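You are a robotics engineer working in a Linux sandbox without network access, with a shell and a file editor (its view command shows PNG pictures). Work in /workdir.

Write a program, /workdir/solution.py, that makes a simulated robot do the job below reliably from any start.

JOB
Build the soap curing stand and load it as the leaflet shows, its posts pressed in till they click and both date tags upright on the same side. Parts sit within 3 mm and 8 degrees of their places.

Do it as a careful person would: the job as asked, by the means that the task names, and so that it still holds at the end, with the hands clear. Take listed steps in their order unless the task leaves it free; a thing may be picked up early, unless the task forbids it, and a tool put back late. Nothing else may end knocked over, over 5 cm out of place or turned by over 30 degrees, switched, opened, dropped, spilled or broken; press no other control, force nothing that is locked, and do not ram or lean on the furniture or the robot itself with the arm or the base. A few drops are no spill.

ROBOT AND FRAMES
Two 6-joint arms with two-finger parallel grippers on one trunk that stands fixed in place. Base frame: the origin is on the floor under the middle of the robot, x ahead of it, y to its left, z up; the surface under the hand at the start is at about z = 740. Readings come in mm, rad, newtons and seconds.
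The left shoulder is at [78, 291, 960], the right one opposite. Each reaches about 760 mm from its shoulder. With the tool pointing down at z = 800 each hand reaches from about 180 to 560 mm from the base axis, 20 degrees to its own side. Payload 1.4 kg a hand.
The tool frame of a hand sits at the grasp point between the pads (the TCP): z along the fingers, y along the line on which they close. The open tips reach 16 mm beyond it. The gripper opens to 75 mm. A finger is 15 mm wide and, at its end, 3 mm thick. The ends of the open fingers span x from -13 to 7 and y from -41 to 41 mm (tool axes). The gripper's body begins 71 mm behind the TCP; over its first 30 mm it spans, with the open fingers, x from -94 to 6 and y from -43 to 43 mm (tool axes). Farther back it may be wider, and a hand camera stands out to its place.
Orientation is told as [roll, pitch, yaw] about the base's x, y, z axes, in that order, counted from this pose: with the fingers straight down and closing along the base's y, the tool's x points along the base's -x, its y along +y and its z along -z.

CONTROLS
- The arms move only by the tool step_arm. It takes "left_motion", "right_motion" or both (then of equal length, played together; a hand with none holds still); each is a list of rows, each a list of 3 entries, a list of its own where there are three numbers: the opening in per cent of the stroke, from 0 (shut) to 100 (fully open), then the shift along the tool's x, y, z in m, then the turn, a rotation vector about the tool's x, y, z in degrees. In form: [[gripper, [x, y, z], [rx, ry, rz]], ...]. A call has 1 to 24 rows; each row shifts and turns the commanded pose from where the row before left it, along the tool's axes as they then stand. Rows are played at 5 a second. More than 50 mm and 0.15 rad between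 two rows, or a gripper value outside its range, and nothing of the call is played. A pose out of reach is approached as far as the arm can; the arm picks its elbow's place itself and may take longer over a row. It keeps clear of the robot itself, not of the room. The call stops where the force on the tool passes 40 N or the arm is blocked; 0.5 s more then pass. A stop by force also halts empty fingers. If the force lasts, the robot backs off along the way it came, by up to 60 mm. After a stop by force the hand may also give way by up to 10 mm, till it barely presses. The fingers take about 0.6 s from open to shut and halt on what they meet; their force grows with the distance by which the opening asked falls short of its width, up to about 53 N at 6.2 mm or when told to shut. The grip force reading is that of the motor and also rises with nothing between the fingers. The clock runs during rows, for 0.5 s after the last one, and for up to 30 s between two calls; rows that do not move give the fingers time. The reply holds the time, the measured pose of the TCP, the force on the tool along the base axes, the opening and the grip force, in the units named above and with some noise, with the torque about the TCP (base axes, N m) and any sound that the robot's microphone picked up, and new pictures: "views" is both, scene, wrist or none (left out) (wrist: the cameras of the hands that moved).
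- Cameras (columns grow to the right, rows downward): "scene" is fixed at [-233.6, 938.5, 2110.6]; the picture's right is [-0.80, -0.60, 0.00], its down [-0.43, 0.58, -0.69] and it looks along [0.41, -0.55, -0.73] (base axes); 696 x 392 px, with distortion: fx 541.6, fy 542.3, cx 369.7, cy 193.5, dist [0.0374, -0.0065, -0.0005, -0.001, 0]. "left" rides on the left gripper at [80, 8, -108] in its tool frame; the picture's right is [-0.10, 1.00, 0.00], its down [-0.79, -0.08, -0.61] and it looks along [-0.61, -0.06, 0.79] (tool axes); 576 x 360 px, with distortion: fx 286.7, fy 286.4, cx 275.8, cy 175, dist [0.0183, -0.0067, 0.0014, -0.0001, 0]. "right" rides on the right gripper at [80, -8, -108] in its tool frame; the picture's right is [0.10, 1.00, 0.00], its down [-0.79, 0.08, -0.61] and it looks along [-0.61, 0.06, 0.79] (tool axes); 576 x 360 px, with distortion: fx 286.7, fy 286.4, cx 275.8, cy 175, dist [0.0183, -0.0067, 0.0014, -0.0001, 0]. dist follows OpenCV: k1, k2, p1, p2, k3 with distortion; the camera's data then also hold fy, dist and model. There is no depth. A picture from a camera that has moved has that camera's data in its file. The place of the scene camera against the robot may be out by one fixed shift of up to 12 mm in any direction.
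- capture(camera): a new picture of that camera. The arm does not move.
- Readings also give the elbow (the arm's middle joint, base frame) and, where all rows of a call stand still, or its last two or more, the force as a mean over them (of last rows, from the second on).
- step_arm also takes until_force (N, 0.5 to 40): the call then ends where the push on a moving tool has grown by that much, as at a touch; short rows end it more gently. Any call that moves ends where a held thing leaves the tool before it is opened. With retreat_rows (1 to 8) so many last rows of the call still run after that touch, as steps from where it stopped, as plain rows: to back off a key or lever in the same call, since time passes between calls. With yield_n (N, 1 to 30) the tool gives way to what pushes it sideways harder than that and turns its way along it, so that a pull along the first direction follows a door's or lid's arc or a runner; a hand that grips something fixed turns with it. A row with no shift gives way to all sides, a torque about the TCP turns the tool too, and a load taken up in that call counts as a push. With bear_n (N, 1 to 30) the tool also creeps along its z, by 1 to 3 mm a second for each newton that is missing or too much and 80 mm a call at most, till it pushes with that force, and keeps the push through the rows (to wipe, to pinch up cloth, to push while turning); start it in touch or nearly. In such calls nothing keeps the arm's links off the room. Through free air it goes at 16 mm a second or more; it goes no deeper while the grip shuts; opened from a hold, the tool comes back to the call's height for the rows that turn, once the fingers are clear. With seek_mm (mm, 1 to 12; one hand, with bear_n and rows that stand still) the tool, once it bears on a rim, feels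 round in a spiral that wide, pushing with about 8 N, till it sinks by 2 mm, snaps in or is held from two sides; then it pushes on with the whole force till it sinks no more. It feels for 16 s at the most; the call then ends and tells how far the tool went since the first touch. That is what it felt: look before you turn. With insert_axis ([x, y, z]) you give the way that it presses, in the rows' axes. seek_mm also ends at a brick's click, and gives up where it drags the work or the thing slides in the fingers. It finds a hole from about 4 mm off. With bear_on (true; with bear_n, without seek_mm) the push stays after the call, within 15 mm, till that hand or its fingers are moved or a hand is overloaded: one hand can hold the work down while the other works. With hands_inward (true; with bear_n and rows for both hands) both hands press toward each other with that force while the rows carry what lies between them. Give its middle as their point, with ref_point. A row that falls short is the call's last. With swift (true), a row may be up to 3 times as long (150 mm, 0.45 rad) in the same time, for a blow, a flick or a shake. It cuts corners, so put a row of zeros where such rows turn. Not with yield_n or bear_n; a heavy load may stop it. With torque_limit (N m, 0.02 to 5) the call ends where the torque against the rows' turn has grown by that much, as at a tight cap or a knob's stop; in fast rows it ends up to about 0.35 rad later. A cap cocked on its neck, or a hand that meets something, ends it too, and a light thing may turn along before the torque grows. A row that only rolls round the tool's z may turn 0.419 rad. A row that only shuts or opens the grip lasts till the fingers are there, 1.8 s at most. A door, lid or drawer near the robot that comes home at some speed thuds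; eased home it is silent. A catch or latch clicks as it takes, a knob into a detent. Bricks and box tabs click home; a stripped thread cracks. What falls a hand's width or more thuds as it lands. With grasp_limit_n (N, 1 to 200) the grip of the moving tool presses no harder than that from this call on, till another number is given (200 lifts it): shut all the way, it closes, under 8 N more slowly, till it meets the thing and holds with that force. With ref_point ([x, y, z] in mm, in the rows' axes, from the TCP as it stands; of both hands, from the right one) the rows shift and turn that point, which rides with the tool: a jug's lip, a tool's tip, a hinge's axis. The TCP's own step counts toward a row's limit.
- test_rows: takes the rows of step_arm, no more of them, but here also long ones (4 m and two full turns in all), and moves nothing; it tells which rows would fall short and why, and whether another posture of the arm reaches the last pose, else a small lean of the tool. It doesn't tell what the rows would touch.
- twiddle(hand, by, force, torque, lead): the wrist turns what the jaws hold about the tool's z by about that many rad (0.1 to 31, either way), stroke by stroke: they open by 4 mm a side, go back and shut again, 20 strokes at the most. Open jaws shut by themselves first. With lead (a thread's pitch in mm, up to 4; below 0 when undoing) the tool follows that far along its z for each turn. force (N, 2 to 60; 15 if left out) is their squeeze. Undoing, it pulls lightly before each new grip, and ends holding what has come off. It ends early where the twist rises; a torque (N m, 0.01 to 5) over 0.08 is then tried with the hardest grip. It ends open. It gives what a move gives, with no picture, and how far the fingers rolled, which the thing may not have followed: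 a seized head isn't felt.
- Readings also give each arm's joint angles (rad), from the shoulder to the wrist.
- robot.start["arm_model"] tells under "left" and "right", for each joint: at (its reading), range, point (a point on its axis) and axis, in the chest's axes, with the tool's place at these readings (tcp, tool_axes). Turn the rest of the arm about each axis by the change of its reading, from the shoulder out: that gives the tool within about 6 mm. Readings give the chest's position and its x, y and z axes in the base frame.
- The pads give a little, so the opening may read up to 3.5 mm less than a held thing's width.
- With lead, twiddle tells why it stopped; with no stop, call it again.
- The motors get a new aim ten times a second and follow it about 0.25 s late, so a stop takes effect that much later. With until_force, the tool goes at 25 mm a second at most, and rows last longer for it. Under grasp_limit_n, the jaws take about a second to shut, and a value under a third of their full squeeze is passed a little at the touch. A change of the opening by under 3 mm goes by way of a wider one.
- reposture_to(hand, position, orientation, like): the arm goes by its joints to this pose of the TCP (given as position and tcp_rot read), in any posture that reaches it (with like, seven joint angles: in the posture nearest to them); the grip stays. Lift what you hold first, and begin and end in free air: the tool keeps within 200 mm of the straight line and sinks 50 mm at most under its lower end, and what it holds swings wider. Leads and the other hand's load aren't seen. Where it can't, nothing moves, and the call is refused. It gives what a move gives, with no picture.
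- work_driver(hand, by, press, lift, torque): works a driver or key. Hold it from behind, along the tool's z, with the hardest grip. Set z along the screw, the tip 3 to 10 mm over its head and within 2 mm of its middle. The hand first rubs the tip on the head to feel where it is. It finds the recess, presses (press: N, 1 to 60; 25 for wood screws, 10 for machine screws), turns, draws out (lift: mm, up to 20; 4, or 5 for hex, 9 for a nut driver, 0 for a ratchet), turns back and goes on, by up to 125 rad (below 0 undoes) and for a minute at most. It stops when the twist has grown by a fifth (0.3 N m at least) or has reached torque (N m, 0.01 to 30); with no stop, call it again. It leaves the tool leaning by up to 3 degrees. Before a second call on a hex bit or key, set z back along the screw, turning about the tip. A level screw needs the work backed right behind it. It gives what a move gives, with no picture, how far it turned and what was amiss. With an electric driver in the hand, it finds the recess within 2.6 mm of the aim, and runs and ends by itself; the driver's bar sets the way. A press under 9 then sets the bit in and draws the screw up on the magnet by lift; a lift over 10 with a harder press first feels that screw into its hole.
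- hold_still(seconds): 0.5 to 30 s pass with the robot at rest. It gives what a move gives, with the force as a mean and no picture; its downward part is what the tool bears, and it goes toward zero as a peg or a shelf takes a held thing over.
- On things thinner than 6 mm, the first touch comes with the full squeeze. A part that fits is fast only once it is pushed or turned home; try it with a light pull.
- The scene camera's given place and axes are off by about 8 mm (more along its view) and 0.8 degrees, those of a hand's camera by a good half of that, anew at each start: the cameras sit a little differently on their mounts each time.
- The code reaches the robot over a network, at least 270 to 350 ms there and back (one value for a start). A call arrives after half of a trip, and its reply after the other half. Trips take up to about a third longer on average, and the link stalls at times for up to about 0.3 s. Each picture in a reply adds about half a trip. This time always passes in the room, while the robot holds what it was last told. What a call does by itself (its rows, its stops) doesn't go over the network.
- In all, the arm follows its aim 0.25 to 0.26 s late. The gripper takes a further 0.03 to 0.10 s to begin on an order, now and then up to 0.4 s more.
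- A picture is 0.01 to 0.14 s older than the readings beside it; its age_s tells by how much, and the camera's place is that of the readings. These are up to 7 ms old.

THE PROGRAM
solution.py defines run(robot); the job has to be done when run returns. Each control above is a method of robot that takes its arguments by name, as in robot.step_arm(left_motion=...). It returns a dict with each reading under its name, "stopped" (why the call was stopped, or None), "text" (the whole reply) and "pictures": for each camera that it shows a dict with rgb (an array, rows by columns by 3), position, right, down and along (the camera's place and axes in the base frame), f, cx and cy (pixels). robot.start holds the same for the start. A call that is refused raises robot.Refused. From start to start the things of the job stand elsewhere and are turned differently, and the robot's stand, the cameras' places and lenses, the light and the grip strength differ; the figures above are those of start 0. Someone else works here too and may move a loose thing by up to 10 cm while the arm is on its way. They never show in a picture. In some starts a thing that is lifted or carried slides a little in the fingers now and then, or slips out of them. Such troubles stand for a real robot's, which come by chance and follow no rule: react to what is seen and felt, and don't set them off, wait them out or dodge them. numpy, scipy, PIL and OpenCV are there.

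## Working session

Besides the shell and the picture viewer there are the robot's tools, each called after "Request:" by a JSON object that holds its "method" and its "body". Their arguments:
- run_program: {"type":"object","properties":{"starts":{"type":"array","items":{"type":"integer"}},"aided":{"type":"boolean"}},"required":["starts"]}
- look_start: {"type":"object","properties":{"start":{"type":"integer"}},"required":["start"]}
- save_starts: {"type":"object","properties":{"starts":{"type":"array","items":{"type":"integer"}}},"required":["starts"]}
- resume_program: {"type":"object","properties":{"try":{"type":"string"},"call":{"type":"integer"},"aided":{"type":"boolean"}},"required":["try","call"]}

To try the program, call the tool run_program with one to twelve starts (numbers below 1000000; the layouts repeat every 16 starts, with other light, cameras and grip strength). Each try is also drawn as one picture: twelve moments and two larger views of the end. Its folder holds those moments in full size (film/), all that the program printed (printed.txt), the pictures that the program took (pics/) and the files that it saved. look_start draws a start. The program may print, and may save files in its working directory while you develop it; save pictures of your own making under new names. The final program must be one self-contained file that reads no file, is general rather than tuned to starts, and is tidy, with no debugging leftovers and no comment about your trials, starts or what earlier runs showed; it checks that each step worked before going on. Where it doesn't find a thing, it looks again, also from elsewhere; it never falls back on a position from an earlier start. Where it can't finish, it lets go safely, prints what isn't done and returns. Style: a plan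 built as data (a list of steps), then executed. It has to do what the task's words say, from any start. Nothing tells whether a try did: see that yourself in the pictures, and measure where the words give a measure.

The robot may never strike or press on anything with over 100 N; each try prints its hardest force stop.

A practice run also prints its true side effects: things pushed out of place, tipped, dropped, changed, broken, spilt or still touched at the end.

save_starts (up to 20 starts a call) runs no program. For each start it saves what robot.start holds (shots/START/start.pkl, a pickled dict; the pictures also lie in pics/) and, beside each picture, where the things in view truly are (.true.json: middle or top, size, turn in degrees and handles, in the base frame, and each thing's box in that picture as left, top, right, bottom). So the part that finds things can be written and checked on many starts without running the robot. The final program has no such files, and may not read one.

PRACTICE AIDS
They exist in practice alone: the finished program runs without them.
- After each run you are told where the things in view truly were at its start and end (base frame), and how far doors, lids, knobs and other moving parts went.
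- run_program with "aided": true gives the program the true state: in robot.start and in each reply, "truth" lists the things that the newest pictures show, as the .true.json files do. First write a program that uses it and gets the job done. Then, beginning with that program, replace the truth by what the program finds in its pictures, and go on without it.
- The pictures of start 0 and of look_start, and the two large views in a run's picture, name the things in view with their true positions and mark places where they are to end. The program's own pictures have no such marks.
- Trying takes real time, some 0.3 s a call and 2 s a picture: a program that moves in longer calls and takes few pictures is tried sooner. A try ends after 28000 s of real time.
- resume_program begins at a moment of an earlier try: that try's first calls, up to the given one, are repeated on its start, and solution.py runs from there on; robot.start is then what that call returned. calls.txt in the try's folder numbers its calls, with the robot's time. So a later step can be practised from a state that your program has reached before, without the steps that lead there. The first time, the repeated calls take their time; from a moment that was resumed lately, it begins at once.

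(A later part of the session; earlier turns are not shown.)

```bash
cd /workdir; cat src/70_scene.py
```

```text
# ----------------------------------------------------------------- knowing where things are

Seat = namedtuple("Seat", "kind colour tray offset")
STOCK = {("soap", "honey"): 3, ("soap", "rose"): 3, ("soap", "clay"): 3, ("soap", "charcoal"): 3,
         ("tag", "blue"): 1, ("tag", "orange"): 1, ("post", "wood"): 4}
# Hand poses for the survey: x and y from the base (y to the arm's own side), z, yaw, lean and roll.
SURVEY = ((-200, 120, 990, -10, 0, 0), (-120, 230, 930, -75, 10, 0), (-190, 40, 920, -15, 35, 10),
          (-110, -60, 950, 65, 0, 0), (-150, 150, 925, -20, -15, -12), (-230, 100, 940, -40, 25, -15),
          (-200, 400, 1000, 0, 0, 0), (-60, 250, 1000, 45, 0, 0), (-60, 430, 980, -45, 5, 0),
          (-170, 200, 1000, 70, 0, 0))
PARKED = {"left": hand_pose((170, 510, 1020), 55, 12), "right": hand_pose((250, -440, 1020), -25, 12)}
IN_VIEW = np.array([-23.0, 0.0, 174.0])


def best_fit(pictures, thing, starts, prior, reaches, others):
    """The best of the fits from several starting poses; the first one wins a near tie."""
    fits = [fit_edges(pictures, thing, start, prior, reaches, others) for start in starts]
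    return max(fits, key=lambda fit: merit(fit) * (1.15 if fit is fits[0] else 1))


def has_shifted(known, seen):
    """Whether a tray is seen farther from its known pose than the cameras can be off."""
    return norm((seen - known)[:2, 3]) > 4 or abs(heading(inverse(known)[:3, :3] @ seen[:3, 0])) > 1.2


def tipped(pose):
    """Poses of a thing that has stayed as it was, or has tipped to one side."""
    return [pose] + [shift(way * sideways) @ moved(pose, np.r_[0, 0, 0, np.cross(Z, way) * np.radians(tilt)])
                     for way in spokes(4) @ pose[:3, :3].T for tilt, sideways in ((25, 7), (48, 10), (70, 10))]


class Scene:
    """Both arms and all that is known about the table."""

    def __init__(self, robot, seats):
        self.arms = [Arm(robot, "right", -1), Arm(robot, "left", 1)]
        self.seats, self.active = seats, self.arms[1]
        self.table, self.trays, self.things, self.lost = None, {}, [], []
        self.pressed, self.margin = set(), 22

    def others(self, thing):
        return [other for other in self.things if other is not thing]

    def holder(self, thing):
        return next((arm for arm in self.arms if arm.load is thing), None)

    def obstacles(self, but=None):
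        if self.table is None:
            return Obstacles([], [(shift((500, 0, TABLE_Z)), (800, 1200, 6)), PLATFORM])
        return Obstacles(self.others(but), self.table.fixtures + self.table.holders)

    def seat_pose(self, seat):
        return self.trays[seat.tray].pose @ shift(seat.offset)

    def travel(self, arm, joints):
        """Takes a hand to joint readings over a free way, once the other hand is parked."""
        if arm is not self.active:
            self.park(self.active)
            self.active = arm
        way = np.vstack([arm.joints, route(arm, joints, self.obstacles(arm.load), self.margin)])
        if arm.play(way[1:]):
            self.margin += 12
            reached = norm(way - arm.joints).argmin()
            arm.play(way[max(0, reached - 3):reached + 1][::-1])
            raise Trouble("the arm was stopped on its way")

    def go(self, arm, pose):
        joints, room = arm.solve(pose)
        if room < -9:
            raise Trouble("a place is out of reach")
        self.travel(arm, joints)

    def park(self, arm):
        self.travel(arm, arm.chain.solve(PARKED[arm.name])[0])

    def first_sight(self):
        """Looks from above till base and deck are seen."""
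        for side, x, y in ((0, 300, -150), (0, 260, -50), (0, 350, -240), (1, 300, 0), (0, 380, -120), (1, 260, 80)):
            arm = self.arms[side]
            arm.opening = 0
            self.go(arm, hand_pose((x, y, 1010)))
            picture = arm.look()
            trays = spot_trays(picture)
            if trays:
                return picture, trays
        raise Trouble("base and deck were not found")

    def survey(self):
        """Looks over the table with both hands, calibrates the arms and finds all parts."""
        self.active.opening = 0
        picture, trays = self.first_sight()
        pictures = [picture]
        sightings = [sighting(picture, tray, fit) for tray, fit in zip(trays, sight_trays(picture, trays))]
        calibrate(self.arms, trays, sightings)
        for arm in self.arms:
            for x, y, z, yaw, lean, roll in SURVEY:
                wish, home = np.r_[trays[0].position[:2] + (x, arm.side * y), z], (330, arm.side * 200, 940)
                poses = [hand_pose(at, arm.side * yaw, lean, arm.side * roll) for at in np.linspace(wish, home, 11)]
                for pose in [pose for pose in poses if arm.solve(pose)[1] > 3][:1]:
                    self.go(arm, pose)
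                    pictures.append(arm.look())
                    sightings += [sighting(pictures[-1], tray, fit)
                                  for tray, fit in zip(trays, sight_trays(pictures[-1], trays))
                                  if share(fit) > 0.6 and fit.support > 90]
                    calibrate(self.arms, trays, sightings)
            arm.fingertip = find_fingertip([picture for picture in pictures if picture.arm is arm])
            calibrate(self.arms, trays, sightings)
        for picture in pictures:
            picture.update()
        for tray in trays:
            face_slot(tray, pictures)
        self.table, self.things = Table(pictures, trays[0]), list(trays)
        self.trays = {tray.kind: tray for tray in trays}
        for arm in self.arms:
            arm.white_balance = self.table.white_balance([picture for picture in pictures if picture.arm is arm])
        for picture in pictures:
            picture.update()
        search = Search(pictures, self.table, self.table.origin, 700)
        posts, bar = search.find_posts(self.things)
        self.things += posts
        self.table.holders += [bar] if posts else []
        self.lost = [Thing(kind, colour, shift(self.table.origin)) for (kind, colour), count in STOCK.items()
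                     for _ in range(count - len(posts) * (kind == "post"))]
        self.pick_out(search, fallen=False)
        for thing in self.things[2:]:
            thing.pose = refit(pictures, thing, spread((5, 5, 3), (5, 5, 8)), (4, 3, 2, 2), self.things).pose
            if thing.kind == "tag":
                stand = level(np.r_[thing.position[:2], MAT_Z + 8], heading(thing.pose[:3, 0]))
                self.table.holders.append((stand, np.array([13.0, 19.0, 8.0])))

    def pick_out(self, search, fallen=True):
        """Takes those of the lost things into stock that a search shows."""
        for tray in [thing for thing in self.lost if thing.kind in TRAY_TOP]:
            others = [thing for thing in self.things if not thing.seat]
            for found in search.find(tray.kind, tray.colour, 1, others, fallen):
                turns = [found.pose @ turn(Z, yaw) for yaw in (0, 180)]
                self.restore(tray, min(turns, key=lambda pose: apart(pose, tray.pose)[1]))
        for kind, colour in STOCK:
            wanted = [thing for thing in self.lost if (thing.kind, thing.colour) == (kind, colour)]
            if wanted:
                hints = [tipped(thing.pose) for thing in wanted if fallen]
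                for found, thing in zip(search.find(kind, colour, len(wanted), self.things, fallen, hints), wanted):
                    self.restore(thing, found.pose)

    def restore(self, thing, pose):
        """Notes where a lost thing has been found."""
        self.lost.remove(thing)
        self.things.append(thing)
        self.note_pose(thing, pose)

    def note_pose(self, thing, pose):
        """Notes where a resting thing is, and whether that is in one of its seats."""
        if thing.kind == "base":
            pose = level(np.r_[pose[:2, 3], MAT_Z], heading(pose[:3, 0]))
        self.carry_along(thing, pose @ inverse(thing.pose))
        thing.seat = next((seat for seat in self.seats if self.sits(thing, seat)), None)
        if thing.seat:
            self.snap(thing, thing.seat)

    def snap(self, thing, seat):
        """Notes that a thing which is about in a seat has just the seat's pose."""
        goals = [self.seat_pose(seat) @ turned for turned in SYMMETRIES[thing.kind]]
        self.carry_along(thing, min(goals, key=lambda goal: apart(goal, thing.pose)[1]) @ inverse(thing.pose))

    def carry_along(self, thing, step):
        """Notes that a thing has moved, with all that sits in it."""
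        thing.pose = step @ thing.pose
        for other in self.things:
            if other.seat and other.seat.tray == thing.kind:
                self.carry_along(other, step)

    def sits(self, thing, seat, goal=None):
        """Whether a thing sits in a seat. A post only counts once it has been pressed in."""
        if seat[:2] != (thing.kind, thing.colour) or thing.kind == "post" and seat not in self.pressed:
            return False
        goal = self.seat_pose(seat) if goal is None else goal
        angle = min(apart(goal @ turned, thing.pose)[1] for turned in SYMMETRIES[thing.kind])
        return norm(thing.position - goal[:3, 3]) < 5.5 and angle < (1.7 if thing.kind == "deck" else 9)

    def mislay(self, thing):
        """Notes that a thing isn't where it was thought to be."""
        thing.seat = None
        self.things.remove(thing)
        self.lost.append(thing)

    def look_at(self, place, count, rise=0):
        """Pictures of a place, from viewpoints as far apart as can be reached."""
        pictures, obstacles, balls, views = [], self.obstacles(), hand_balls(STROKE), []
        for arm in self.arms:
            facing = heading(place - arm.chain.shoulder)
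            tools = np.array([hand_pose(place, facing + yaw, lean) @ shift(-IN_VIEW * stretch - rise * Z)
                              for yaw in range(-90, 91, 15) for lean in (-10, 5, 20, 35) for stretch in (1, 1.4)])
            joints, room = arm.solve(tools)
            good = (room > 8) & (tools[:, 2, 3] > 885) & (obstacles.clearance(arm, joints, balls, 30.0) > 25)
            views += [(arm, tool, unit((tool @ arm.eye)[:3, 3] - place)) for tool in tools[good]]

        def worth(view):
            arm, tool, direction = view
            novelty = min([norm(direction - unit(picture.pose[:3, 3] - place)) for picture in pictures] + [0.6])
            return novelty - 0.25 * (arm is not self.active) - norm(tool[:3, 3] - place) / 900 + 0.3 * direction[2]

        for _ in range(count if views else 0):
            arm, tool, _ = max(views, key=worth)
            arm.opening = 0
            self.go(arm, tool)
            pictures.append(arm.look())
        return pictures

    def take_stock(self, pictures):
        """Refits the things that the pictures show well and returns them. Notes those that have gone.

        What sits under the deck or in a lost tray is left as it is known.
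        """
        seen, deck = [], self.trays["deck"]
        for thing in sorted(self.things + self.lost, key=lambda thing: thing.kind not in TRAY_TOP):
            tray = thing.seat and self.trays[thing.seat.tray]
            covered = tray and deck not in (thing, tray) and (deck.seat or deck in self.lost)
            if self.holder(thing) or tray in self.lost or covered:
                continue
            near = [picture for picture in pictures if norm(picture.pose[:3, 3] - thing.position) < 430]
            fit = refit(near, thing, spread(3, 2), (5, 4, 3, 2), self.things)
            if fit.samples < (200 if thing.kind == "base" else 50):
                continue
            if share(fit) < SURE[thing.kind] and not seen_twice(near, thing, self.others(thing)):
                continue
            seen.append(thing)
            if thing.kind in TRAY_TOP and share(fit) < SURE[thing.kind] and self.shows_load(thing, near):
                if thing in self.lost:
                    self.restore(thing, thing.pose)
                    thing.vouched = True
            elif thing in self.lost:
                if share(fit) > SURE[thing.kind] + 0.04 * (thing.kind == "soap"):
                    self.restore(thing, fit.pose)
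                    thing.vouched = True
            elif self.has_gone(thing, fit, near):
                self.mislay(thing)
            elif share(fit) > SURE[thing.kind] and (thing.kind != "base" or has_shifted(thing.pose, fit.pose)):
                self.note_pose(thing, fit.pose)
        return seen

    def shows_load(self, tray, pictures):
        """Whether the pictures show soaps in their places on a tray. They hide many of its own edges."""
        fits = [refit(pictures, soap, spread(2, 2), (4, 3, 2), self.things) for soap in self.things
                if soap.kind == "soap" and soap.seat and tray.kind in ("base", soap.seat.tray)]
        return sum(fit.samples > 30 and share(fit) > SURE["soap"] for fit in fits) > 1

    def has_gone(self, thing, fit, pictures):
        """Whether a thing has left its place. One that sits in a seat keeps its colour there when it tips."""
        if thing.seat and thing.kind != "post":
            return share(fit) < 0.35
        pale = thing.kind != "base" and filling(pictures, thing, self.others(thing)) < 0.7
        return share(fit) < (0.35 if pale else 0.12 if thing.kind == "post" else 0.24)

    def inspect(self, things):
        """Looks at things till each has been seen well."""
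        for _ in range(3):
            if things:
                seen = self.take_stock(self.look_at(np.mean([thing.position for thing in things], 0), 2))
                things = [thing for thing in things if thing not in seen]

    def find_lost(self):
        """Looks for lost things, and once more from elsewhere if need be."""
        self.sweep((-130, 90), (-440, -220, 0, 220, 440), 0)
        self.sweep((-170, -10, 150), (-500, -330, -110, 110, 330, 500), 25)
        if self.lost:
            raise Hopeless("not found: " + ", ".join(thing.name for thing in self.lost))

    def sweep(self, xs, ys, rise):
        """Looks for lost things where they were last, then at places all over the table."""
        places, tried = [self.table.origin + (x, y, 20) for x in xs for y in ys], []
        while self.lost and places:
            fresh = [thing for thing in self.lost if thing not in tried]
            places.sort(key=lambda place: -norm(place - self.lost[0].position))
            place = np.r_[fresh[0].position[:2], self.floor_under(fresh[0]) + 20] if fresh else places.pop()
            tried += fresh[:1]
            pictures = self.look_at(place, 3, rise + (20 if fresh else 40))
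            self.take_stock(pictures)
            self.pick_out(Search(pictures, self.table, place, 200, self.trays["deck"].position[2] + 110))

    def floor_under(self, thing):
        """The height of what a thing would fall on."""
        deck = self.trays["deck"]
        return deck.position[2] if deck.covers(thing.position, 0) else MAT_Z

    def doubt(self, thing):
        """Has a thing looked for anew which one picture doesn't show, unless several have just shown it."""
        if not thing.vouched:
            self.mislay(thing)
            raise Trouble(f"the {thing.name} is not seen in its place")

    def confirm(self, picture, thing):
        """Finds a resting thing in a close picture. Raises Trouble if it isn't about where it was.

        A standing tag is seen on edge, and would fit as well farther along or turned.
        """
        steps, yaw = ((0,), 1.5) if thing.kind == "tag" and thing.pose[2, 2] > 0.9 else ((0, -12, 12), 6)
        starts = [shift((x, y, 0)) @ thing.pose for x in steps for y in steps]
        near = [other for other in self.others(thing) if norm(other.position - thing.position) < 260]
        fit = best_fit([picture], thing, starts, spread((8, 8, 2), (1.5, 1.5, yaw)), (10, 7, 5, 3, 2, 2), near)
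        if share(fit) > 0.36 and fit.support > 14:
            thing.pose = fit.pose
        else:
            self.doubt(thing)
        return fit

    def sight_tray(self, picture, tray, start):
        """The tray's pose as this picture has it, or None if it shows too little of it."""
        others, prior, reaches = self.others(tray), spread((3, 3, 2.5), 0.6), (8, 6, 4, 3, 2, 2)
        fit = fit_edges([picture], tray, start, prior, reaches, others)
        if share(fit) < 0.5 and fit.samples > 60:
            starts = [shift((x, y, 0)) @ start for x in (0, -10, 10) for y in (0, -10, 10)]
            wide = best_fit([picture], tray, starts, spread((6, 6, 2.5), (0.6, 0.6, 3)), (12, 10) + reaches, others)
            fit = wide if share(wide) > max(0.5, share(fit) + 0.12) else fit
            if share(wide) < 0.33:
                self.doubt(tray)
        return fit.pose if share(fit) > 0.4 and fit.samples > 14 else None

    def soaps_astray(self, picture, tray, seen):
        """How far along a tray its soaps are seen from their pockets. They hide the edges that would tell."""
        astray, step = [], seen @ inverse(tray.pose)
        for soap in self.things:
            if soap.kind == "soap" and soap.seat and soap.seat.tray == tray.kind:
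                fit = fit_edges([picture], soap, step @ soap.pose, spread((3, 3, 2), 1), (8, 6, 4, 3, 2), self.others(soap))
                if share(fit) > 0.5 and fit.samples > 20:
                    astray.append(carry(inverse(seen), fit.pose[:3, 3])[1] - soap.seat.offset[1])
        return np.median(astray) if len(astray) > 1 else 0.0
```

```bash
cd /workdir; cat src/80_job.py
```

```text
# ------------------------------------------------------------------------- moving things

SQUEEZE = {"soap": 40, "tag": 40, "post": 50, "deck": 50}
# How exactly a thing has to meet its seat, along its x and y axes, and how deep the seats are.
PLAY = {"soap": (0.8, 0.8), "tag": (0.5, 1.6), "post": (0.6, 0.6), "deck": (1.2, 1.2)}
SEAT_DEPTH, ABOVE_SOAPS = 12.0, 58.0
# Slips in the fingers to look for while less than a share of the edges agrees: down, ahead and round.
SLIPS = ((0.8, (0, 6, 12, 18, -6), (0,), (0, 9, -9, 18, -18)),
         (0.6, (-10, 0, 10, 20), (-24, -12, 0, 12, 24), range(-48, 49, 12)))
# Upright forces in N that are more than the joints' friction.
TOUCH_FORCE, JAM_FORCE, DRAG_FORCE = 4.5, 11.0, 16.0
# So many moves may be made without a further part coming into its place.
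PATIENCE = 14


class Handling:
    """One move: takes a thing and leaves it in its seat, or on the table."""

    def __init__(self, scene, move):
        self.scene, self.move, self.arm, self.thing = scene, move, move.arm, move.thing
        self.target, self.anchor, self.depth = move.target, move.arm.hold, SEAT_DEPTH
        self.between_soaps = bool(move.seat) and move.thing.kind == "tag"
        if move.seat:
            self.tray = scene.trays[move.seat.tray]
            self.in_tray = inverse(self.tray.pose) @ move.target
            self.depth -= self.in_tray[2, 3] - move.seat.offset[2]

    def carry_out(self):
        """The deck hides the base once it is held, so the base is sighted before."""
        if self.move.grasp.width == 0:
            self.drag()
            return
        if self.thing.kind == "deck" and self.move.seat and not self.arm.load:
            self.scene.go(self.arm, shift(LIFT * Z) @ self.target @ self.move.grasp.pose)
            self.aim(self.arm.look())
        if self.arm.load or self.take():
            self.scene.go(self.arm, self.lookout())
            if self.move.seat:
                self.insert()
            else:
                self.lower()
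            self.leave()

    def grasp_pose(self):
        return swung(self.thing.pose, self.move.askew) @ self.move.grasp.pose

    def widest_opening(self):
        """The fingers open wider than they must where there is room."""
        least, obstacles = opening_for(self.move.grasp.width, self.move.askew), self.scene.obstacles(self.thing)
        joints = self.arm.solve(approach_poses(self.grasp_pose())[:3])[0]
        gaps = [obstacles.clearance(self.arm, joints, hand_balls(min(STROKE, least + more))).min() for more in (0, 6, 12)]
        return min(STROKE, least + 6 * sum(gap > min(7, gaps[0] - 0.1) for gap in gaps[1:]))

    def approach(self, pose):
        """Moves gently to a pose. The joints' friction may stop the move, but not twice at one spot."""
        arm = self.arm
        for part in (1, 1, 0.7, 0.7, 0.7):
            before = arm.pose
            stopped = arm.slide(before @ twist(part * difference(before, pose)), pace=5, until_force=18)
            if apart(arm.pose, pose)[0] < 4:
                return
            if arm.force[2] > TOUCH_FORCE or stopped and apart(before, arm.pose)[0] < 3:
                break
        arm.slide(backed(arm.pose, RETREAT), pace=8)
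        raise Trouble(f"the fingers met something at the {self.thing.name}")

    def bear_down(self, depths, force):
        """Aims the fingers deeper and deeper below the grasp, till they are borne with a force."""
        for depth in depths:
            if self.arm.slide(shift(-depth * Z) @ self.grasp_pose(), pace=3, onward=True) or self.arm.force[2] > force:
                break

    def take(self):
        """Grips the thing and lifts it. Returns False if it stands otherwise than the move was planned for."""
        arm, thing, grasp, planned = self.arm, self.thing, self.move.grasp, self.thing.pose
        arm.opening = self.widest_opening()
        self.scene.go(arm, backed(self.grasp_pose(), BACK_OFF))
        self.scene.confirm(arm.look(), thing)
        distance, angle = apart(planned, thing.pose)
        if distance > 9 or angle > 8:
            return False
        if arm.opening - grasp.width < 9:
            self.approach(backed(self.grasp_pose(), 34))
            self.scene.confirm(arm.look(), thing)
            arm.settle(backed(self.grasp_pose(), 30), 16 * Z, 0.7)
        if thing.kind == "tag" and grasp.width > 6:
            self.approach(shift(6 * Z) @ self.grasp_pose())
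            arm.slide(shift(3 * Z) @ self.grasp_pose())
            self.bear_down((0, 3, 6, 9), TOUCH_FORCE + 2)
            astray = np.zeros(6)
        else:
            self.approach(self.grasp_pose())
            astray = difference(self.grasp_pose(), arm.pose) * (1, 0, 1, 0, 1, 0)
        arm.grip(0, SQUEEZE[thing.kind])
        if not max(0.8, grasp.width - 4.5) < arm.width < grasp.width + 3:
            self.give_up_grip("was not gripped well")
        self.anchor = inverse(grasp.pose @ twist(astray))
        arm.load, arm.hold, arm.span = thing, self.anchor, arm.width
        thing.seat, thing.vouched, thing.has_lain = None, False, thing.has_lain or thing.pose[2, 2] < 0.8
        self.lift()
        return True

    def lift(self):
        """Lifts the gripped thing. If it is jammed where it stands, it is let go for a new grip."""
        arm, thing, rest = self.arm, self.thing, self.arm.pose
        arm.slide(shift(LIFT * Z) @ rest, pace=7)
        if arm.force[2] < -JAM_FORCE and (thing.kind == "tag" or thing.has_lain or not thing.failures):
            arm.load = None
            arm.slide(rest, pace=4, onward=True)
            self.give_up_grip("is jammed")

    def give_up_grip(self, reason):
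        self.arm.grip(opening_for(self.move.grasp.width, self.move.askew))
        self.arm.slide(backed(self.arm.pose, BACK_OFF), pace=10)
        self.scene.mislay(self.thing)
        raise Trouble(f"the {self.thing.name} {reason}")

    def sight_load(self, picture):
        """Finds how the thing sits in the fingers, in which it may have slid or swung."""
        arm, thing, tool = self.arm, self.thing, picture.tool
        model, held = Thing(thing.kind, thing.colour, None, gripped=True), tool @ self.anchor
        prior, reaches = spread((2, 0.5, 2), (1, 2, 1), tool[:3, :3]), (8, 6, 4, 3, 2, 2)
        near = [other for other in self.scene.others(thing) if other.kind in TRAY_TOP or other.seat]
        ahead = unit(np.cross(tool[:3, 1], Z))

        def worth(fit):
            model.pose, (distance, angle) = fit.pose, apart(held, fit.pose)
            change = np.clip(2 * distance + angle - 4, 0, 10) + 0.25 * distance + 0.8 * angle
            return 130 * fit.support / (fit.samples + 10) + 40 * filling([picture], model, near) - change

        fit = fit_edges([picture], model, held, prior, reaches, near)
        in_view = fit.samples > 22
        for enough, *slips in SLIPS:
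            if in_view and share(fit) < enough - 0.2 * (thing.kind == "deck"):
                starts = [shift(side * ahead - drop * Z) @ tool @ turn(Y, swing) @ self.anchor
                          for drop, side, swing in itertools.product(*slips)]
                fit = max([fit] + [fit_edges([picture], model, start, prior, reaches, near) for start in starts], key=worth)
        if in_view and share(fit) > 0.36:
            if max(apart(held, fit.pose)) > 3:
                fit = fit_edges([picture], model, fit.pose, prior, reaches[2:], near)
                self.anchor = inverse(tool) @ fit.pose
            arm.hold = inverse(tool) @ fit.pose
        thing.pose = tool @ arm.hold
        return fit

    def aim(self, picture):
        """Finds the seat as this picture has it, if it shows enough of the tray."""
        seen = self.scene.sight_tray(picture, self.tray, self.target @ inverse(self.in_tray))
        if seen is not None:
            lengthwise = self.scene.soaps_astray(picture, self.tray, seen) if self.between_soaps else 0
            self.target = seen @ shift(lengthwise * Y) @ self.in_tray
        return seen is not None

    def sight(self):
        """Looks at load and seat. A tag's corners only show from above the soaps."""
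        picture = self.arm.look()
        self.thing.pose = picture.tool @ self.arm.hold
        if not self.between_soaps or self.height() > ABOVE_SOAPS - 14:
            self.sight_load(picture)
        if self.move.seat and self.thing.kind != "deck":
            self.aim(picture)

    def tool_at(self, height, offset=(0, 0)):
        """The tool's pose when the thing is so high above its target."""
        return shift(np.r_[offset, height]) @ self.target @ inverse(self.arm.hold)

    def height(self):
        return (self.arm.pose @ self.arm.hold)[2, 3] - self.target[2, 3]

    def sink(self, height):
        """Moves straight down or up to a height. Returns how far the thing stays above it."""
        arm = self.arm
        aimed = (arm.aim @ arm.hold)[2, 3] - self.target[2, 3]
        arm.slide(shift((height - aimed) * Z) @ arm.aim, pace=3.5, onward=True)
        return self.height() - height

    def lookout(self):
        """The tool's pose for the first look. Above the soaps it is drawn in a little if the arm is at its limit."""
        if not self.between_soaps:
            return self.tool_at(LIFT)
        room = self.arm.solve(self.tool_at(ABOVE_SOAPS))[1]
        return self.tool_at(ABOVE_SOAPS, (np.clip(room - 14, -10, 0), 0))

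    def check_room(self):
        """Makes sure that the hand can still bring the thing to its target, as it now holds it."""
        joints, room = self.arm.solve(np.array([self.tool_at(0), self.tool_at(LIFT)]))
        gap = self.scene.obstacles(self.thing).clearance(self.arm, joints, hand_balls(self.arm.width)).min()
        if room.min() < -6 or gap < -3:
            self.sink(max(LIFT, self.height()))
            raise Trouble(f"the {self.thing.name} has moved too far in the fingers")

    def line_up(self):
        """Brings the thing upright above its target, however it has come to sit in the fingers."""
        if self.between_soaps:
            if self.height() < ABOVE_SOAPS - 14:
                self.arm.slide(self.lookout(), pace=6)
            self.sight()
            self.check_room()
            self.arm.settle(shift(-4 * Z) @ self.lookout(), self.foot(), 1.5)
            self.arm.slide(self.tool_at(LIFT), pace=5)
        for _ in range(3):
            self.sight()
            distance, angle = apart(self.tool_at(self.height()), self.arm.pose)
            if distance < 6 and angle < 4:
                return
            self.check_room()
            if self.height() < LIFT - 10:
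                self.sink(LIFT)
            self.arm.slide(self.tool_at(LIFT - 4), pace=6)

    def foot(self):
        """The lowest point of the held thing, in the tool frame."""
        return carry(self.arm.hold, -FOOT[self.thing.kind] * self.target[2, :3])

    def insert(self):
        """Lowers the thing into its seat. Where it meets the rim, it looks again and tries beside."""
        arm, thing, play = self.arm, self.thing, PLAY[self.thing.kind]
        self.line_up()
        for attempt in range(11 if thing.kind == "soap" else 18):
            offset = self.target[:2, :2] @ (spokes(8)[attempt * 3 % 8, :2] * play) * max(0, attempt - 1) ** 0.5
            arm.settle(self.tool_at(self.depth + 3.5, offset), self.foot(), np.mean(play))
            if self.push_home():
                self.check_click()
                return
            self.sink(self.depth + 4)
            if attempt % 4 == 3 or max(apart(self.tool_at(self.height(), offset), arm.pose)) > 6:
                self.sink(LIFT)
                self.line_up()
        self.sink(LIFT)
        raise Trouble(f"the {thing.name} does not go into its place")

    def push_home(self):
        """Lowers the thing by steps. Where it stays behind, a look tells the rim from the seat.

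        A post has to click, or to stand the hardest push at its full depth.
        """
        arm, post = self.arm, self.thing.kind == "post"
        arm.heard, lag = "", 2.8 + max(0, 3 - arm.solve(arm.pose)[1] / 10)
        for height in self.depth - np.array((5, 10, 15, 21, 27) if post else (5, 10, 15, 19)):
            self.sink(height)
            if post and "snap" in arm.heard:
                return True
            borne = arm.force[2] > TOUCH_FORCE or height < self.depth - 5
            if borne and self.height() > max(height, 0) + lag:
                self.sight()
                if self.height() > (0.55 if self.between_soaps else 0.7) * self.depth:
                    return False
            if height < 0 and self.height() < 0.3 * self.depth and not post:
                break
        if not post:
            self.sight()
        held = arm.pose @ arm.hold
        beside = post and norm((held - self.target)[:2, 3]) > 4
        return self.height() < 1 + self.depth / 4 and apart(self.target, held)[1] < 6 and not beside

    def check_click(self):
        """A post that has lain and goes in without a click is the wrong way up. It is drawn out again."""
        arm, thing = self.arm, self.thing
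        if thing.kind == "post" and thing.has_lain and "snap" not in arm.heard:
            self.sink(LIFT)
            arm.hold = arm.hold @ turn(X, 180)
            raise Trouble("the post gives no click")
        self.scene.pressed.add(self.move.seat)

    def lower(self):
        """Lowers the thing till the table bears it."""
        self.line_up()
        for height in (3, -3, -7, -11):
            if self.sink(height) > 2.5 and height < 0:
                break

    def leave(self):
        """Lets go, backs off and checks that the thing stands as it should."""
        arm, thing, seat = self.arm, self.thing, self.move.seat
        if (arm.pose - arm.aim)[2, 3] > 4.5:
            self.sink(self.height() - 2)
        astray = (arm.pose @ arm.hold - self.target)[:3, 3] * (1, 1, 0)
        thing.pose, thing.seat, arm.load = shift(astray) @ self.target, seat, None
        if seat:
            self.scene.snap(thing, seat)
            self.target = self.target @ inverse(self.in_tray) @ inverse(self.tray.pose) @ thing.pose
            self.in_tray = inverse(self.tray.pose) @ thing.pose
        arm.grip(release_for(self.move.grasp.width))
        arm.slide(backed(arm.pose, RETREAT), pace=8)
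        picture = arm.look()
        if not seat:
            self.scene.confirm(picture, thing)
            return
        if thing.kind != "deck":
            self.aim(picture)
        fit = fit_edges([picture], thing, self.target, spread(2, 2), (6, 4, 3, 2, 2), self.scene.others(thing))
        if share(fit) < 0.45 or not self.scene.sits(Thing(thing.kind, thing.colour, fit.pose), seat, self.target):
            self.scene.inspect([thing])
        self.tray.vouched = False
        if not thing.seat:
            raise Trouble(f"the {thing.name} does not sit in its place")

    def drag(self):
        """Presses the fingertips on the thing and draws it along. What stands or leans falls over by that."""
        arm, thing = self.arm, self.thing
        way = shift(self.target[:3, 3] - thing.position)
        arm.opening = 0
        self.scene.go(arm, backed(self.grasp_pose(), BACK_OFF))
        self.scene.confirm(arm.look(), thing)
        self.approach(shift(8 * Z) @ self.grasp_pose())
        self.bear_down((4, 8, 12, 17, 23), DRAG_FORCE)
        arm.slide(way @ arm.aim, pace=4, onward=True)
        arm.slide(shift(LIFT * Z) @ arm.pose, pace=8)
        thing.pose, thing.failures, thing.vouched, thing.drags = way @ thing.pose, [], False, thing.drags + 1
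        self.scene.mislay(thing)


class Job:
    """Works through the steps of a plan."""

    def __init__(self, robot, plan):
        self.scene = Scene(robot, [seat for step in plan for seat in step.seats])
        self.troubles = (Trouble, robot.Refused)

    def open_seats(self, *steps):
        """The empty seats of the first of these steps that has any."""
        for step in steps:
            seats = [seat for seat in step.seats if all(thing.seat != seat for thing in self.scene.things)]
            if seats:
                return seats
        return []

    def planner(self, thing, without=(), grazing=False):
        others = [other for other in self.scene.others(thing) if other not in without]
        return Planner(self.scene.arms, self.scene.table, thing, others, grazing)

    def next_move(self, seats):
        """Shares the loose things out among the seats and chooses the move to make first."""
        scene, pairs, direct = self.scene, [], {}
        for arm in scene.arms:
            if arm.load:
                return self.onward_move(arm, seats)
        for kind, colour in sorted({seat[:2] for seat in seats}):
            own = [seat for seat in seats if seat[:2] == (kind, colour)]
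            loose = [thing for thing in scene.things if (thing.kind, thing.colour, thing.seat) == (kind, colour, None)]
            for thing in loose:
                planner = self.planner(thing)
                for seat in own:
                    move = planner.move_to(seat, scene.seat_pose(seat), scene.active, True)
                    far = 8 + norm(thing.position - scene.seat_pose(seat)[:3, 3]) / 300
                    direct[thing, seat] = (move.cost if move else far), move
            pairs += min((list(zip(things, own)) for things in itertools.permutations(loose, len(own))),
                         key=lambda share_out: sum(direct[pair][0] for pair in share_out))
        # Far posts go in first, since near ones would be in the way.
        pairs.sort(key=lambda pair: direct[pair][0] - (pair[1].kind == "post") * scene.seat_pose(pair[1])[0, 3] / 25)
        for thing, seat in pairs:
            cost, move = direct[thing, seat]
            if cost > REGRASP_COST:
                move = self.planner(thing).move_to(seat, scene.seat_pose(seat), scene.active, False)
            if len(thing.failures) > 3:
                move = self.planner(thing).drag_nearer() or move
            if move:
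                return move
        for thing, seat in pairs:
            move = self.clearing_move(thing, seat) or self.planner(thing).drag_nearer()
            if move is None or move.thing.drags > 1:
                move = self.planner(thing, grazing=True).move_to(seat, scene.seat_pose(seat), scene.active, False) or move
            if move:
                return move
        scene.inspect([pairs[0][0]])
        raise Trouble(f"the {pairs[0][0].name} can't be taken")

    def onward_move(self, arm, seats):
        """A move for a thing that is still held: to a seat, or else to the table for a new grip."""
        scene, thing = self.scene, arm.load
        thing.pose = arm.pose @ arm.hold
        planner = self.planner(thing)
        move = cheapest(planner.move_to(seat, scene.seat_pose(seat), arm, True)
                        for seat in seats if seat[:2] == (thing.kind, thing.colour))
        if move is None or thing.kind == "soap" or thing.kind == "deck" and len(thing.failures) % 2 == 0:
            move = planner.move_aside() or move or planner.move_aside(anyhow=True)
        if move is None:
            raise Trouble(f"there is no place for the {thing.name}")
        return move

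    def clearing_move(self, thing, seat):
        """A move that takes away a loose soap which leaves the thing or the hand no room."""
        scene = self.scene
        loose = [other for other in scene.others(thing) if other.kind == "soap" and not other.seat]
        move = self.planner(thing, loose).move_to(seat, scene.seat_pose(seat), scene.active, False)
        if move:
            tools = approach_poses(np.array([swung(thing.pose, move.askew), move.target]) @ move.grasp.pose)
            joints = move.arm.solve(tools.reshape(-1, 4, 4))[0]
            balls = hand_balls(opening_for(move.grasp.width, move.askew))
            places = [thing.position, move.target[:3, 3]]
            for other in loose:
                gap = min(Obstacles([other]).clearance(move.arm, joints, balls).min(),
                          Obstacles([other]).gaps(carry(move.target, surface_points(thing))).min())
                aside = self.planner(other).move_aside(places + [other.position]) if gap < 3 else None
                if aside:
                    return aside
        return None

    def make(self, move):
        """Makes a move, and notes how the hand stood if it fails."""
        try:
            Handling(self.scene, move).carry_out()
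        except Dropped:
            raise
        except self.troubles:
            move.thing.failures.append((move.arm, move.arm.pose))
            raise

    def attempt(self, action, *arguments):
        """The result of an action, or False if something went wrong in it."""
        try:
            return action(*arguments)
        except self.troubles as trouble:
            print(f"Trying again: {trouble}")
            if isinstance(trouble, Dropped):
                self.scene.mislay(trouble.thing)
            return False

    def survey(self):
        self.scene.survey()
        return True

    def insist(self, action):
        """Tries an action a few times. Returns whether it has worked."""
        return any(self.attempt(action) for _ in range(4))

    def advance(self, steps):
        """Makes the next move for these steps. With none left, returns whether all is seen to be well."""
        scene = self.scene
        scene.find_lost()
        if self.open_seats(*steps):
            self.make(self.next_move(self.open_seats(*steps)))
            return False
        scene.inspect([thing for thing in scene.things if thing.seat in steps[-1].seats])
        return not self.open_seats(*steps)

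    def work_off(self, steps):
        """Fills the seats of the last step, and any of the steps before that have come empty."""
        most, tries = 0, 0
        while not self.attempt(self.advance, steps):
            seated = sum(bool(thing.seat) for thing in self.scene.things)
            most, tries = max(most, seated), 0 if seated > most else tries + 1
            if tries > PATIENCE:
                raise Hopeless("too many tries have failed")

    def withdraw(self):
        """Sets down what a hand may still hold, and takes the hands out of the way."""
        for arm in self.scene.arms:
            if arm.load:
                self.make(self.onward_move(arm, []))
        self.scene.park(self.scene.active)
        return True
```

```bash
cd /workdir; cat src/30_picture.py; cat src/25_shapes.py
```

```text
# ------------------------------------------------------------------------------ pictures

# Logs of red over green and of green over blue. Charcoal is a grey darker than what is round it.
COLOURS = {"grey": (0.04, 0.12), "charcoal": (0.17, 0.2), "clay": (-0.13, 0.35), "rose": (0.36, 0.03),
           "honey": (0.27, 1.05), "blue": (-0.25, -0.15), "orange": (0.36, 0.7), "wood": (0.27, 0.42),
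           "brown": (0.42, 0.4)}
UNSEEN, GREY, CHARCOAL = -1, 0, 1
FINGER, BODY = 1, 2


def unlike(logs, colour):
    """How far the logs of colours are from a named colour, which pales in bright light."""
    red, green, blue = np.moveaxis(logs, -1, 0)
    strength = 1 - 0.7 * (green - 4.95).clip(0)
    return np.hypot(red - green - strength * COLOURS[colour][0], 0.7 * (green - blue - strength * COLOURS[colour][1]))


def camera_pose(shot):
    left, _, right = np.linalg.svd(np.array([shot["right"], shot["down"], shot["along"]]).T)
    pose = shift(shot["position"])
    pose[:3, :3] = left @ right
    return pose


class Picture:
    """A picture of a hand camera, with the pose that it was taken from."""

    def __init__(self, shot, arm):
        self.arm, self.width = arm, arm.width
        self.joints = arm.chain.solve(camera_pose(shot) @ inverse(arm.mount))[0]
        self.raw = cv2.GaussianBlur(np.asarray(shot["rgb"], np.uint8), (0, 0), 0.6)
        self.focal = np.array([shot["f"], shot.get("fy", shot["f"])])
        self.centre = np.array([shot["cx"], shot["cy"]])
        self.dist = np.array(shot.get("dist", np.zeros(5)), float)
        self.size = np.array(self.raw.shape[1::-1])
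        self.update()

    def update(self):
        """Works out the true colours, the camera's pose, and which pixels the hand covers."""
        self.rgb = cv2.transform(self.raw, np.diag(self.arm.white_balance))
        self.tool = self.arm.true(self.joints)
        self.pose = self.tool @ self.arm.eye
        self.hand = np.zeros(self.rgb.shape[:2], np.uint8)
        fingers = finger_points(self.width + 0.01)
        body = np.array(list(itertools.product((7, -94), (-46, 46), (-66, -100))), float)
        for part, mark in ((fingers[fingers[:, 1] > 0], FINGER), (fingers[fingers[:, 1] < 0], FINGER), (body, BODY)):
            pixels = self.project(carry(self.tool, part))
            cv2.fillConvexPoly(self.hand, cv2.convexHull(pixels.round().astype(np.int32)), mark)
        self.hand = cv2.dilate(self.hand, np.ones((9, 9), np.uint8))

    def local(self, points):
        return (points - self.pose[:3, 3]) @ self.pose[:3, :3]

    def project(self, points):
        local = self.local(points)
        x, y = np.moveaxis(local[..., :2] / np.maximum(local[..., 2:], 1), -1, 0).clip(-4, 4)
        k1, k2, p1, p2 = self.dist[:4]
        r2 = np.minimum(x * x + y * y, 2)
        radial = 1 + k1 * r2 + k2 * r2 * r2
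        return self.centre + self.focal * np.stack([x * radial + 2 * p1 * x * y + p2 * (r2 + 2 * x * x),
                                                    y * radial + p1 * (r2 + 2 * y * y) + 2 * p2 * x * y], -1)

    def sees(self, points, pixels):
        """Which points lie in the picture and not behind the hand."""
        inside = np.all((pixels > 2) & (pixels < self.size - 3), -1) & (self.local(points)[..., 2] > 20)
        whole = np.where(inside[..., None], pixels, 0).round().astype(int)
        in_tool = (points - self.tool[:3, 3]) @ self.tool[:3, :3]
        between = (abs(in_tool[..., 1]) < self.width / 2 + 2) & (self.width > 14) & (in_tool[..., 2] > -60)
        cover = self.hand[whole[..., 1], whole[..., 0]]
        return inside & ((cover == 0) | (in_tool[..., 0] > 9) | between & (cover == FINGER))

    def colours(self, pixels):
        """The colours at a two-dimensional array of pixels."""
        pixels = pixels.astype(np.float32)
        return cv2.remap(self.rgb, pixels[..., 0], pixels[..., 1], cv2.INTER_LINEAR,
                         borderMode=cv2.BORDER_REPLICATE).astype(np.float32)

    def named(self):
        """The number of the nearest named colour of each pixel."""
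        logs = np.log(self.rgb.astype(np.float32) + 6)
        distances = [unlike(logs, colour) for colour in COLOURS]
        distances[CHARCOAL] += (logs[..., 1] > 4.8)
        named = np.argmin(distances, 0).astype(np.int8)
        around = cv2.morphologyEx(logs[..., 1], cv2.MORPH_CLOSE, np.ones((91, 91), np.uint8))
        dark = (around - logs[..., 1] > 0.42) & (logs[..., 1] < 4.65)
        return np.where(named <= CHARCOAL, dark, named)

    def labels(self, points):
        """The number of the named colour at each point, or UNSEEN."""
        pixels = self.project(points)
        seen = self.sees(points, pixels)
        columns, rows = pixels[seen].round().astype(int).T
        found = np.full(seen.shape, UNSEEN, np.int8)
        found[seen] = self.named[rows, columns]
        return found


def hidden(eye, points, boxes, inset=0.3):
    """Which points have one of the boxes between them and the eye."""
    found = np.zeros(len(points), bool)
    way = eye - points + 1e-9
    for centre, half in boxes:
        low, high = (centre - half + inset - points) / way, (centre + half - inset - points) / way
        enter, leave = np.minimum(low, high).max(1), np.maximum(low, high).min(1)
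        found |= (leave > np.maximum(enter, 0)) & (enter < 1)
    return found


def behind(picture, points, things):
    """Which points the picture can't show for one of the things."""
    found = np.zeros(len(points), bool)
    for thing in things:
        back = inverse(thing.pose)
        found |= hidden(carry(back, picture.pose[:3, 3]), carry(back, points), thing.shape.boxes)
    return found


def visible_edges(picture, thing, pose, others=()):
    """Points on the edges that the picture shows of a thing, their outward normals and kinds.

    Gripped charcoal shows its creases better than its outline. A gripped post's top is in the hand's shade.
    A gripped tag is seen on edge: only its corners tell how it hangs, so they count threefold.
    """
    edges, boxes, rounding = thing.shape
    if thing.kind == "post":
        pose = pose @ turn(Z, heading(carry(inverse(pose), picture.pose[:3, 3])))
    eye = carry(inverse(pose), picture.pose[:3, 3])
    way = unit(eye - edges[:, :3])
    facing = np.stack([(way * edges[:, 3:6]).sum(1), (way * edges[:, 6:9]).sum(1)])
    front, back = facing > 0
    corner = (thing.gripped and thing.kind == "tag") & (edges[:, 3] == 0) & (edges[:, 6] == 0)
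    crease = (facing.min(0) > 0.12) & (corner | (thing.gripped and thing.colour == "charcoal"))
    shaded = (edges[:, 2] > POST_BODY / 2) & (thing.gripped and thing.kind == "post")
    keep = np.where(edges[:, 9] == RIM, front, front != back) & ~shaded | crease
    keep = np.repeat(np.arange(len(edges)), keep * (1 + 2 * corner))
    edges, kinds = edges[keep], np.where(crease, CREASE, edges[:, 9])[keep]
    points = edges[:, :3]
    normals = unit(np.cross(np.cross(edges[:, 3:6], edges[:, 6:9]), points - eye))
    outward = edges[:, 6:9] + edges[:, 3:6] * (kinds != RIM)[:, None]
    normals *= np.sign((normals * outward).sum(1))[:, None]
    points = points + rounding * np.where((kinds == CREASE)[:, None], unit(outward), normals)
    keep = np.ones(len(points), bool)
    if len(boxes) > 1:
        keep = ~hidden(eye, points, boxes) & ((kinds == RIM) | ~hidden(2 * points - eye, points, boxes))
    points, normals, kinds = carry(pose, points[keep]), normals[keep] @ pose[:3, :3].T, kinds[keep]
    keep = picture.sees(points, picture.project(points)) & ~behind(picture, points, others)
    return points[keep], normals[keep], kinds[keep]


def edge_strength(rgb, thing, kinds):
    """How much the colours along lines across a thing's edges look like leaving it, at each step."""
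    logs = np.log(rgb + 6)
    if thing.kind in TRAY_TOP:
        like = logs[..., 0] - logs[..., 2] * (kinds == OUTLINE)[:, None]
        return 0.95 * (like[:, 2:-6] - like[:, 6:-2])
    away, light = unlike(logs, thing.colour), logs[..., 1]
    own = (2.5 - away[:, :-8] / 0.12).clip(0, 1)
    if thing.colour == "charcoal":
        away, own = away + 0.7 * light, own * ((4.8 - light[:, :-8]) / 0.2).clip(0, 1)
    rise = np.sqrt((away[:, 6:-2] - away[:, 2:-6]).clip(0) * (away[:, 8:] - away[:, :-8]).clip(0))
    shading = (abs(light[:, 2:-6] - light[:, 6:-2]) - 0.03).clip(0, 0.2)
    if thing.gripped:
        near, far = norm(logs[:, 6:-2] - logs[:, 2:-6]), norm(logs[:, 8:] - logs[:, :-8])
        crease = 1.5 * (2 * near - far) if thing.kind == "tag" else 0.9 * np.sqrt(near * far)
        rise = np.where((kinds == CREASE)[:, None], np.maximum(crease, rise * (thing.kind != "tag")),
                        np.maximum(0.5 * np.sqrt(near * far), rise + 0.01)) - 0.01
    before_wood = thing.kind == "post" or thing.kind == "tag" and thing.seat
    return own * (rise + shading * (0.5 if before_wood else 0.2))


def match_edges(picture, thing, pixels, across, kinds, reach):
    """How far outward each edge lies from where it is expected (pixels), and how clear it is."""
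    steps = np.arange(-reach - 2, reach + 2.01, 0.5)
    line = pixels[:, None] + across[:, None] * steps[:, None]
    along = across[:, None, ::-1] * [1.3, -1.3]
    rgb = sum(picture.colours(line + k * along) for k in (-1, 0, 1)) / 3
    drop = edge_strength(rgb, thing, kinds)
    slope = norm(rgb[:, 4:-2] - rgb[:, 2:-4])
    peak = (slope[:, 1:-1] >= slope[:, :-2]) & (slope[:, 1:-1] > slope[:, 2:])
    worth = peak * np.sqrt(drop.clip(0, 0.5)) * np.exp(-0.8 * (steps[4:-4] / reach) ** 2)
    best, rows = worth.argmax(1), np.arange(len(pixels))
    before, top, after = (slope[rows, best + k] for k in range(3))
    offset = steps[best + 4] + 0.25 * (before - after) / np.minimum(before - 2 * top + after, -1e-6)
    clear = np.clip((drop[rows, best] - 0.02) / 0.1, 0, 1) * (worth.max(1) > 0)
    return offset.clip(-reach, reach), clear


Fit = namedtuple("Fit", "pose support samples information")


def moved(pose, step):
    """A pose shifted and turned about its own origin, both along the base frame's axes."""
    return shift(pose[:3, 3] + step[:3]) @ twist(np.r_[0, 0, 0, step[3:]]) @ shift(-pose[:3, 3]) @ pose


def step_between(start, end):
    return np.r_[end[:3, 3] - start[:3, 3], cv2.Rodrigues(end[:3, :3] @ start[:3, :3].T)[0].ravel()]


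def spread(along, degrees, axes=np.eye(3)):
    """The information matrix of a pose known to so many mm and degrees along the given axes."""
    sigma = np.r_[np.broadcast_to(along, 3), np.radians(np.broadcast_to(degrees, 3))]
    both = np.kron(np.eye(2), axes)
    return both @ np.diag(sigma ** -2.0) @ both.T


def fit_edges(pictures, thing, start, prior, reaches, others=(), expected=None):
    """Moves the thing's model from start onto its edges in the pictures.

    prior holds it to the expected pose. Each of several pictures may be off by a pixel or
    two. support counts the edge samples that agree in the end.
    """
    pose, expected, size = start, start if expected is None else expected, 6 + 2 * len(pictures)
    stiffness, slips = np.eye(size) * (0.5 if len(pictures) > 1 else 1e6), np.zeros(size - 6)
    stiffness[:6, :6] = prior
    for reach in reaches:
        rows, offsets, weights = [np.zeros((0, size))], [[]], [[]]
        for k, picture in enumerate(pictures):
            points, normals, kinds = visible_edges(picture, thing, pose, others)
            if len(points):
                across, own = (normals @ picture.pose[:3, :3])[:, :2], slice(2 * k, 2 * k + 2)
                scale = picture.focal[0] / picture.local(points)[:, 2] / norm(across)
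                row = np.zeros((len(points), size))
                row[:, :6] = np.c_[normals, np.cross(points - pose[:3, 3], normals)] * scale[:, None]
                row[:, 6:][:, own] = unit(across)
                offset, clear = match_edges(picture, thing, picture.project(points) + slips[own], unit(across),
                                            kinds, reach)
                rows.append(row)
                offsets.append(offset)
                weights.append(clear)
        rows, offsets, weights = np.vstack(rows), np.concatenate(offsets), np.concatenate(weights)
        astray, step = np.r_[step_between(expected, pose), slips], np.zeros(size)
        for k in range(4):
            weighted = rows.T * (0.3 * weights / (1 + ((offsets - rows @ step) * (2 + k) / reach) ** 2))
            step = np.linalg.solve(weighted @ rows + stiffness, weighted @ offsets - stiffness @ astray)
        pose, slips = moved(pose, step[:6]), slips + step[6:]
    agreed = weights * np.exp(-0.5 * ((offsets - rows @ step) / max(0.6, 0.25 * reach)) ** 2)
    return Fit(pose, agreed.sum(), len(agreed), (weighted @ rows)[:6, :6])


def share(fit):
    return fit.support / max(fit.samples, 12)


def merit(fit):
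    return fit.support * share(fit)


def seen_twice(pictures, thing, others):
    """Whether two pictures or more show a good part of a thing's outline."""
    return sum(len(visible_edges(picture, thing, thing.pose, others)[0]) > 20 for picture in pictures) > 1


def filling(pictures, thing, others):
    """Which part of a thing, as far as the pictures show it, has its colour."""
    centre, half = thing.shape.boxes[0]
    points = carry(thing.pose, centre + half * np.array(list(itertools.product((-0.7, -0.25, 0.25, 0.7), repeat=3))))
    alike = []
    for picture in pictures:
        pixels = picture.project(points)
        logs = np.log(picture.colours(pixels[None])[0] + 6)
        like = (unlike(logs, thing.colour) < 0.24) & (logs[:, 1] < (4.8 if thing.colour == "charcoal" else 9))
        alike += like[picture.sees(points, pixels) & ~behind(picture, points, others)].tolist()
    return np.mean(alike) if alike else 0.0


# -------------------------------------------------------------------------------- shapes
# An edge sample is a row of a point, the normals of its two faces and a kind.

OUTLINE, RIM, CREASE = 0, 1, 2
Shape = namedtuple("Shape", "edges boxes rounding")
TABLE_Z, MAT_Z = 740.0, 746.0
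POCKETS_Y = (121.1, 78.6, 36.05, -36.05, -78.6, -121.1)
HOLES = {"back left": (34, 162.1), "back right": (34, -162.1),
         "front left": (-34, 162.1), "front right": (-34, -162.1)}
SLOT_X, POCKET_DEPTH, SLOT_DEPTH = -36.1, 12.0, 12.0
TRAY_TOP = {"base": 30.0, "deck": 20.0}
PLATE_TOP = {"base": 18.0, "deck": 8.0}
SOAP_HALF, TAG_HALF = np.array([35.0, 11.0, 25.0]), np.array([1.5, 20.0, 20.0])
POST_BODY, POST_PEG = 82.0, 12.0
HANDLE, HANDLE_HALF = np.array([4.0, 0.0, 39.0]), np.array([24.0, 5.0, 19.0])
CORNERS = np.array(list(itertools.product((-1, 1), repeat=3)))


def edge(start, end, face, other, kind, spacing, least=1):
    start, end = np.array(start, float), np.array(end, float)
    length = norm(end - start)
    count = max(least, int(length / spacing))
    margin = min(1.0 / length, 0.5)
    along = margin + (np.arange(count) + 0.5) / count * (1 - 2 * margin)
    return np.c_[start + (end - start) * along[:, None], np.tile(np.r_[face, other, kind], (count, 1))]


def box_edges(centre, half, spacing):
    found = []
    for k, a, b in itertools.product(range(3), (-1, 1), (-1, 1)):
        along, face, other = np.eye(3)[k], a * np.eye(3)[k - 1], b * np.eye(3)[k - 2]
        middle = centre + (face + other) * half
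        found.append(edge(middle - along * half, middle + along * half, face, other, OUTLINE, spacing,
                          least=12 if along @ half > 9 else 3))
    return np.vstack(found)


def recess_edges(centre, half, spacing):
    return np.vstack([edge(centre + (out - along) * half, centre + (out + along) * half, Z, -out, RIM, spacing)
                      for out, along in ((X, Y), (-X, Y), (Y, X), (-Y, X))])


def spokes(count):
    angle = np.arange(count) * 2 * np.pi / count
    return np.c_[np.cos(angle), np.sin(angle), np.zeros(count)]


def tray_shape(name):
    plate, top = PLATE_TOP[name], TRAY_TOP[name]
    boxes = [(plate / 2 * Z, np.array([50, 178, plate / 2])), (top / 2 * Z, np.array([46, 141, top / 2]))]
    edges = [box_edges(centre, half, 8) for centre, half in boxes]
    edges += [recess_edges(np.array([0, y, top]), np.array([36.3, 12.3, 0]), 5.5) for y in POCKETS_Y]
    edges.append(recess_edges(np.array([SLOT_X, 0, top]), np.array([2.1, 21, 0]), 4))
    for x, y in HOLES.values():
        out = spokes(20)
        edges.append(np.c_[[x, y, plate] + out * (6.0 if name == "deck" else 5.4),
                           np.tile(Z, (20, 1)), -out, np.full(20, RIM)])
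    if name == "deck":
        boxes.append((HANDLE, HANDLE_HALF))
    return Shape(np.vstack(edges), boxes, 0.0)


def block_shape(half, rounding, spacing):
    return Shape(box_edges(np.zeros(3), half - rounding, spacing), [(np.zeros(3), half)], rounding)


def post_shape():
    """A post about its middle: chamfered peg below, pointed peg above."""
    end = POST_BODY / 2
    parts = [[(0, -end - POST_PEG), (3.6, -end - POST_PEG), (5, -end - POST_PEG + 2), (5, -end)],
             [(0, -end), (9, -end), (9, end), (0, end)],
             [(5, end), (5, end + 7), (2.8, end + POST_PEG), (0, end + POST_PEG)]]
    edges = []
    for part, out in itertools.product(parts, spokes(16)):
        sides = [carry(turn(Z, half), out) for half in (-11.25, 11.25)]
        before = None
        for (r0, z0), (r1, z1) in zip(part, part[1:]):
            face, *facets = (unit(radial * (z1 - z0) - Z * (r1 - r0)) for radial in [out] + sides)
            if z1 > z0:
                edges.append(edge(out * r0 + Z * z0, out * r1 + Z * z1, *facets, OUTLINE, 4 if r0 > 8 else 1.6))
            if before is not None:
                edges.append(np.r_[out * r0 + Z * z0, before, face, OUTLINE][None])
            before = face
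    boxes = [(np.zeros(3), np.array([7.0, 8.5, end])), (np.zeros(3), np.array([2.0, 2.5, end + POST_PEG]))]
    return Shape(np.vstack(edges), boxes, 0.0)


SHAPES = {"base": tray_shape("base"), "deck": tray_shape("deck"), "post": post_shape(),
          "soap": block_shape(SOAP_HALF, 1.2, 4.5), "tag": block_shape(TAG_HALF, 0.3, 2.5)}


def finger_points(opening):
    """Points on the outlines of both fingers, in the tool frame."""
    points = []
    for z, thickness in ((16, 2.5), (6, 3.5), (-4, 5), (-15, 6.7), (-27, 12), (-40, 18), (-53, 24), (-71, 24)):
        far = -7 - (16 - z)
        for x in np.linspace(7.5, far, 2 + int((16 - z) / 17)):
            points += [(x, side * (opening / 2 + out), z) for side in (-1, 1) for out in (0, thickness)]
    return np.array(points)


class Thing:
    """A part of the job: its kind (a key of SHAPES), colour and last known pose.

    vouched tells that it was doubted, but several pictures have just shown it in its place.
    """

    def __init__(self, kind, colour, pose, gripped=False):
        self.kind, self.colour, self.pose, self.gripped = kind, colour, pose, gripped
        self.shape = SHAPES[kind]
        self.seat, self.failures, self.drags, self.vouched, self.has_lain = None, [], 0, False, False

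    @property
    def position(self):
        return self.pose[:3, 3]

    @property
    def name(self):
        return f"{self.colour} {self.kind}" if self.kind in ("soap", "tag") else self.kind

    def covers(self, points, margin):
        """Which points lie above or below the thing, or within a margin of it."""
        corners = np.vstack([centre + half * CORNERS for centre, half in self.shape.boxes])
        middle, size, yaw = cv2.minAreaRect(carry(self.pose, corners)[:, :2].astype(np.float32))
        local = (points[..., :2] - middle) @ turn(Z, yaw)[:2, :2]
        return np.all(abs(local) < np.array(size) / 2 + margin, -1)
```

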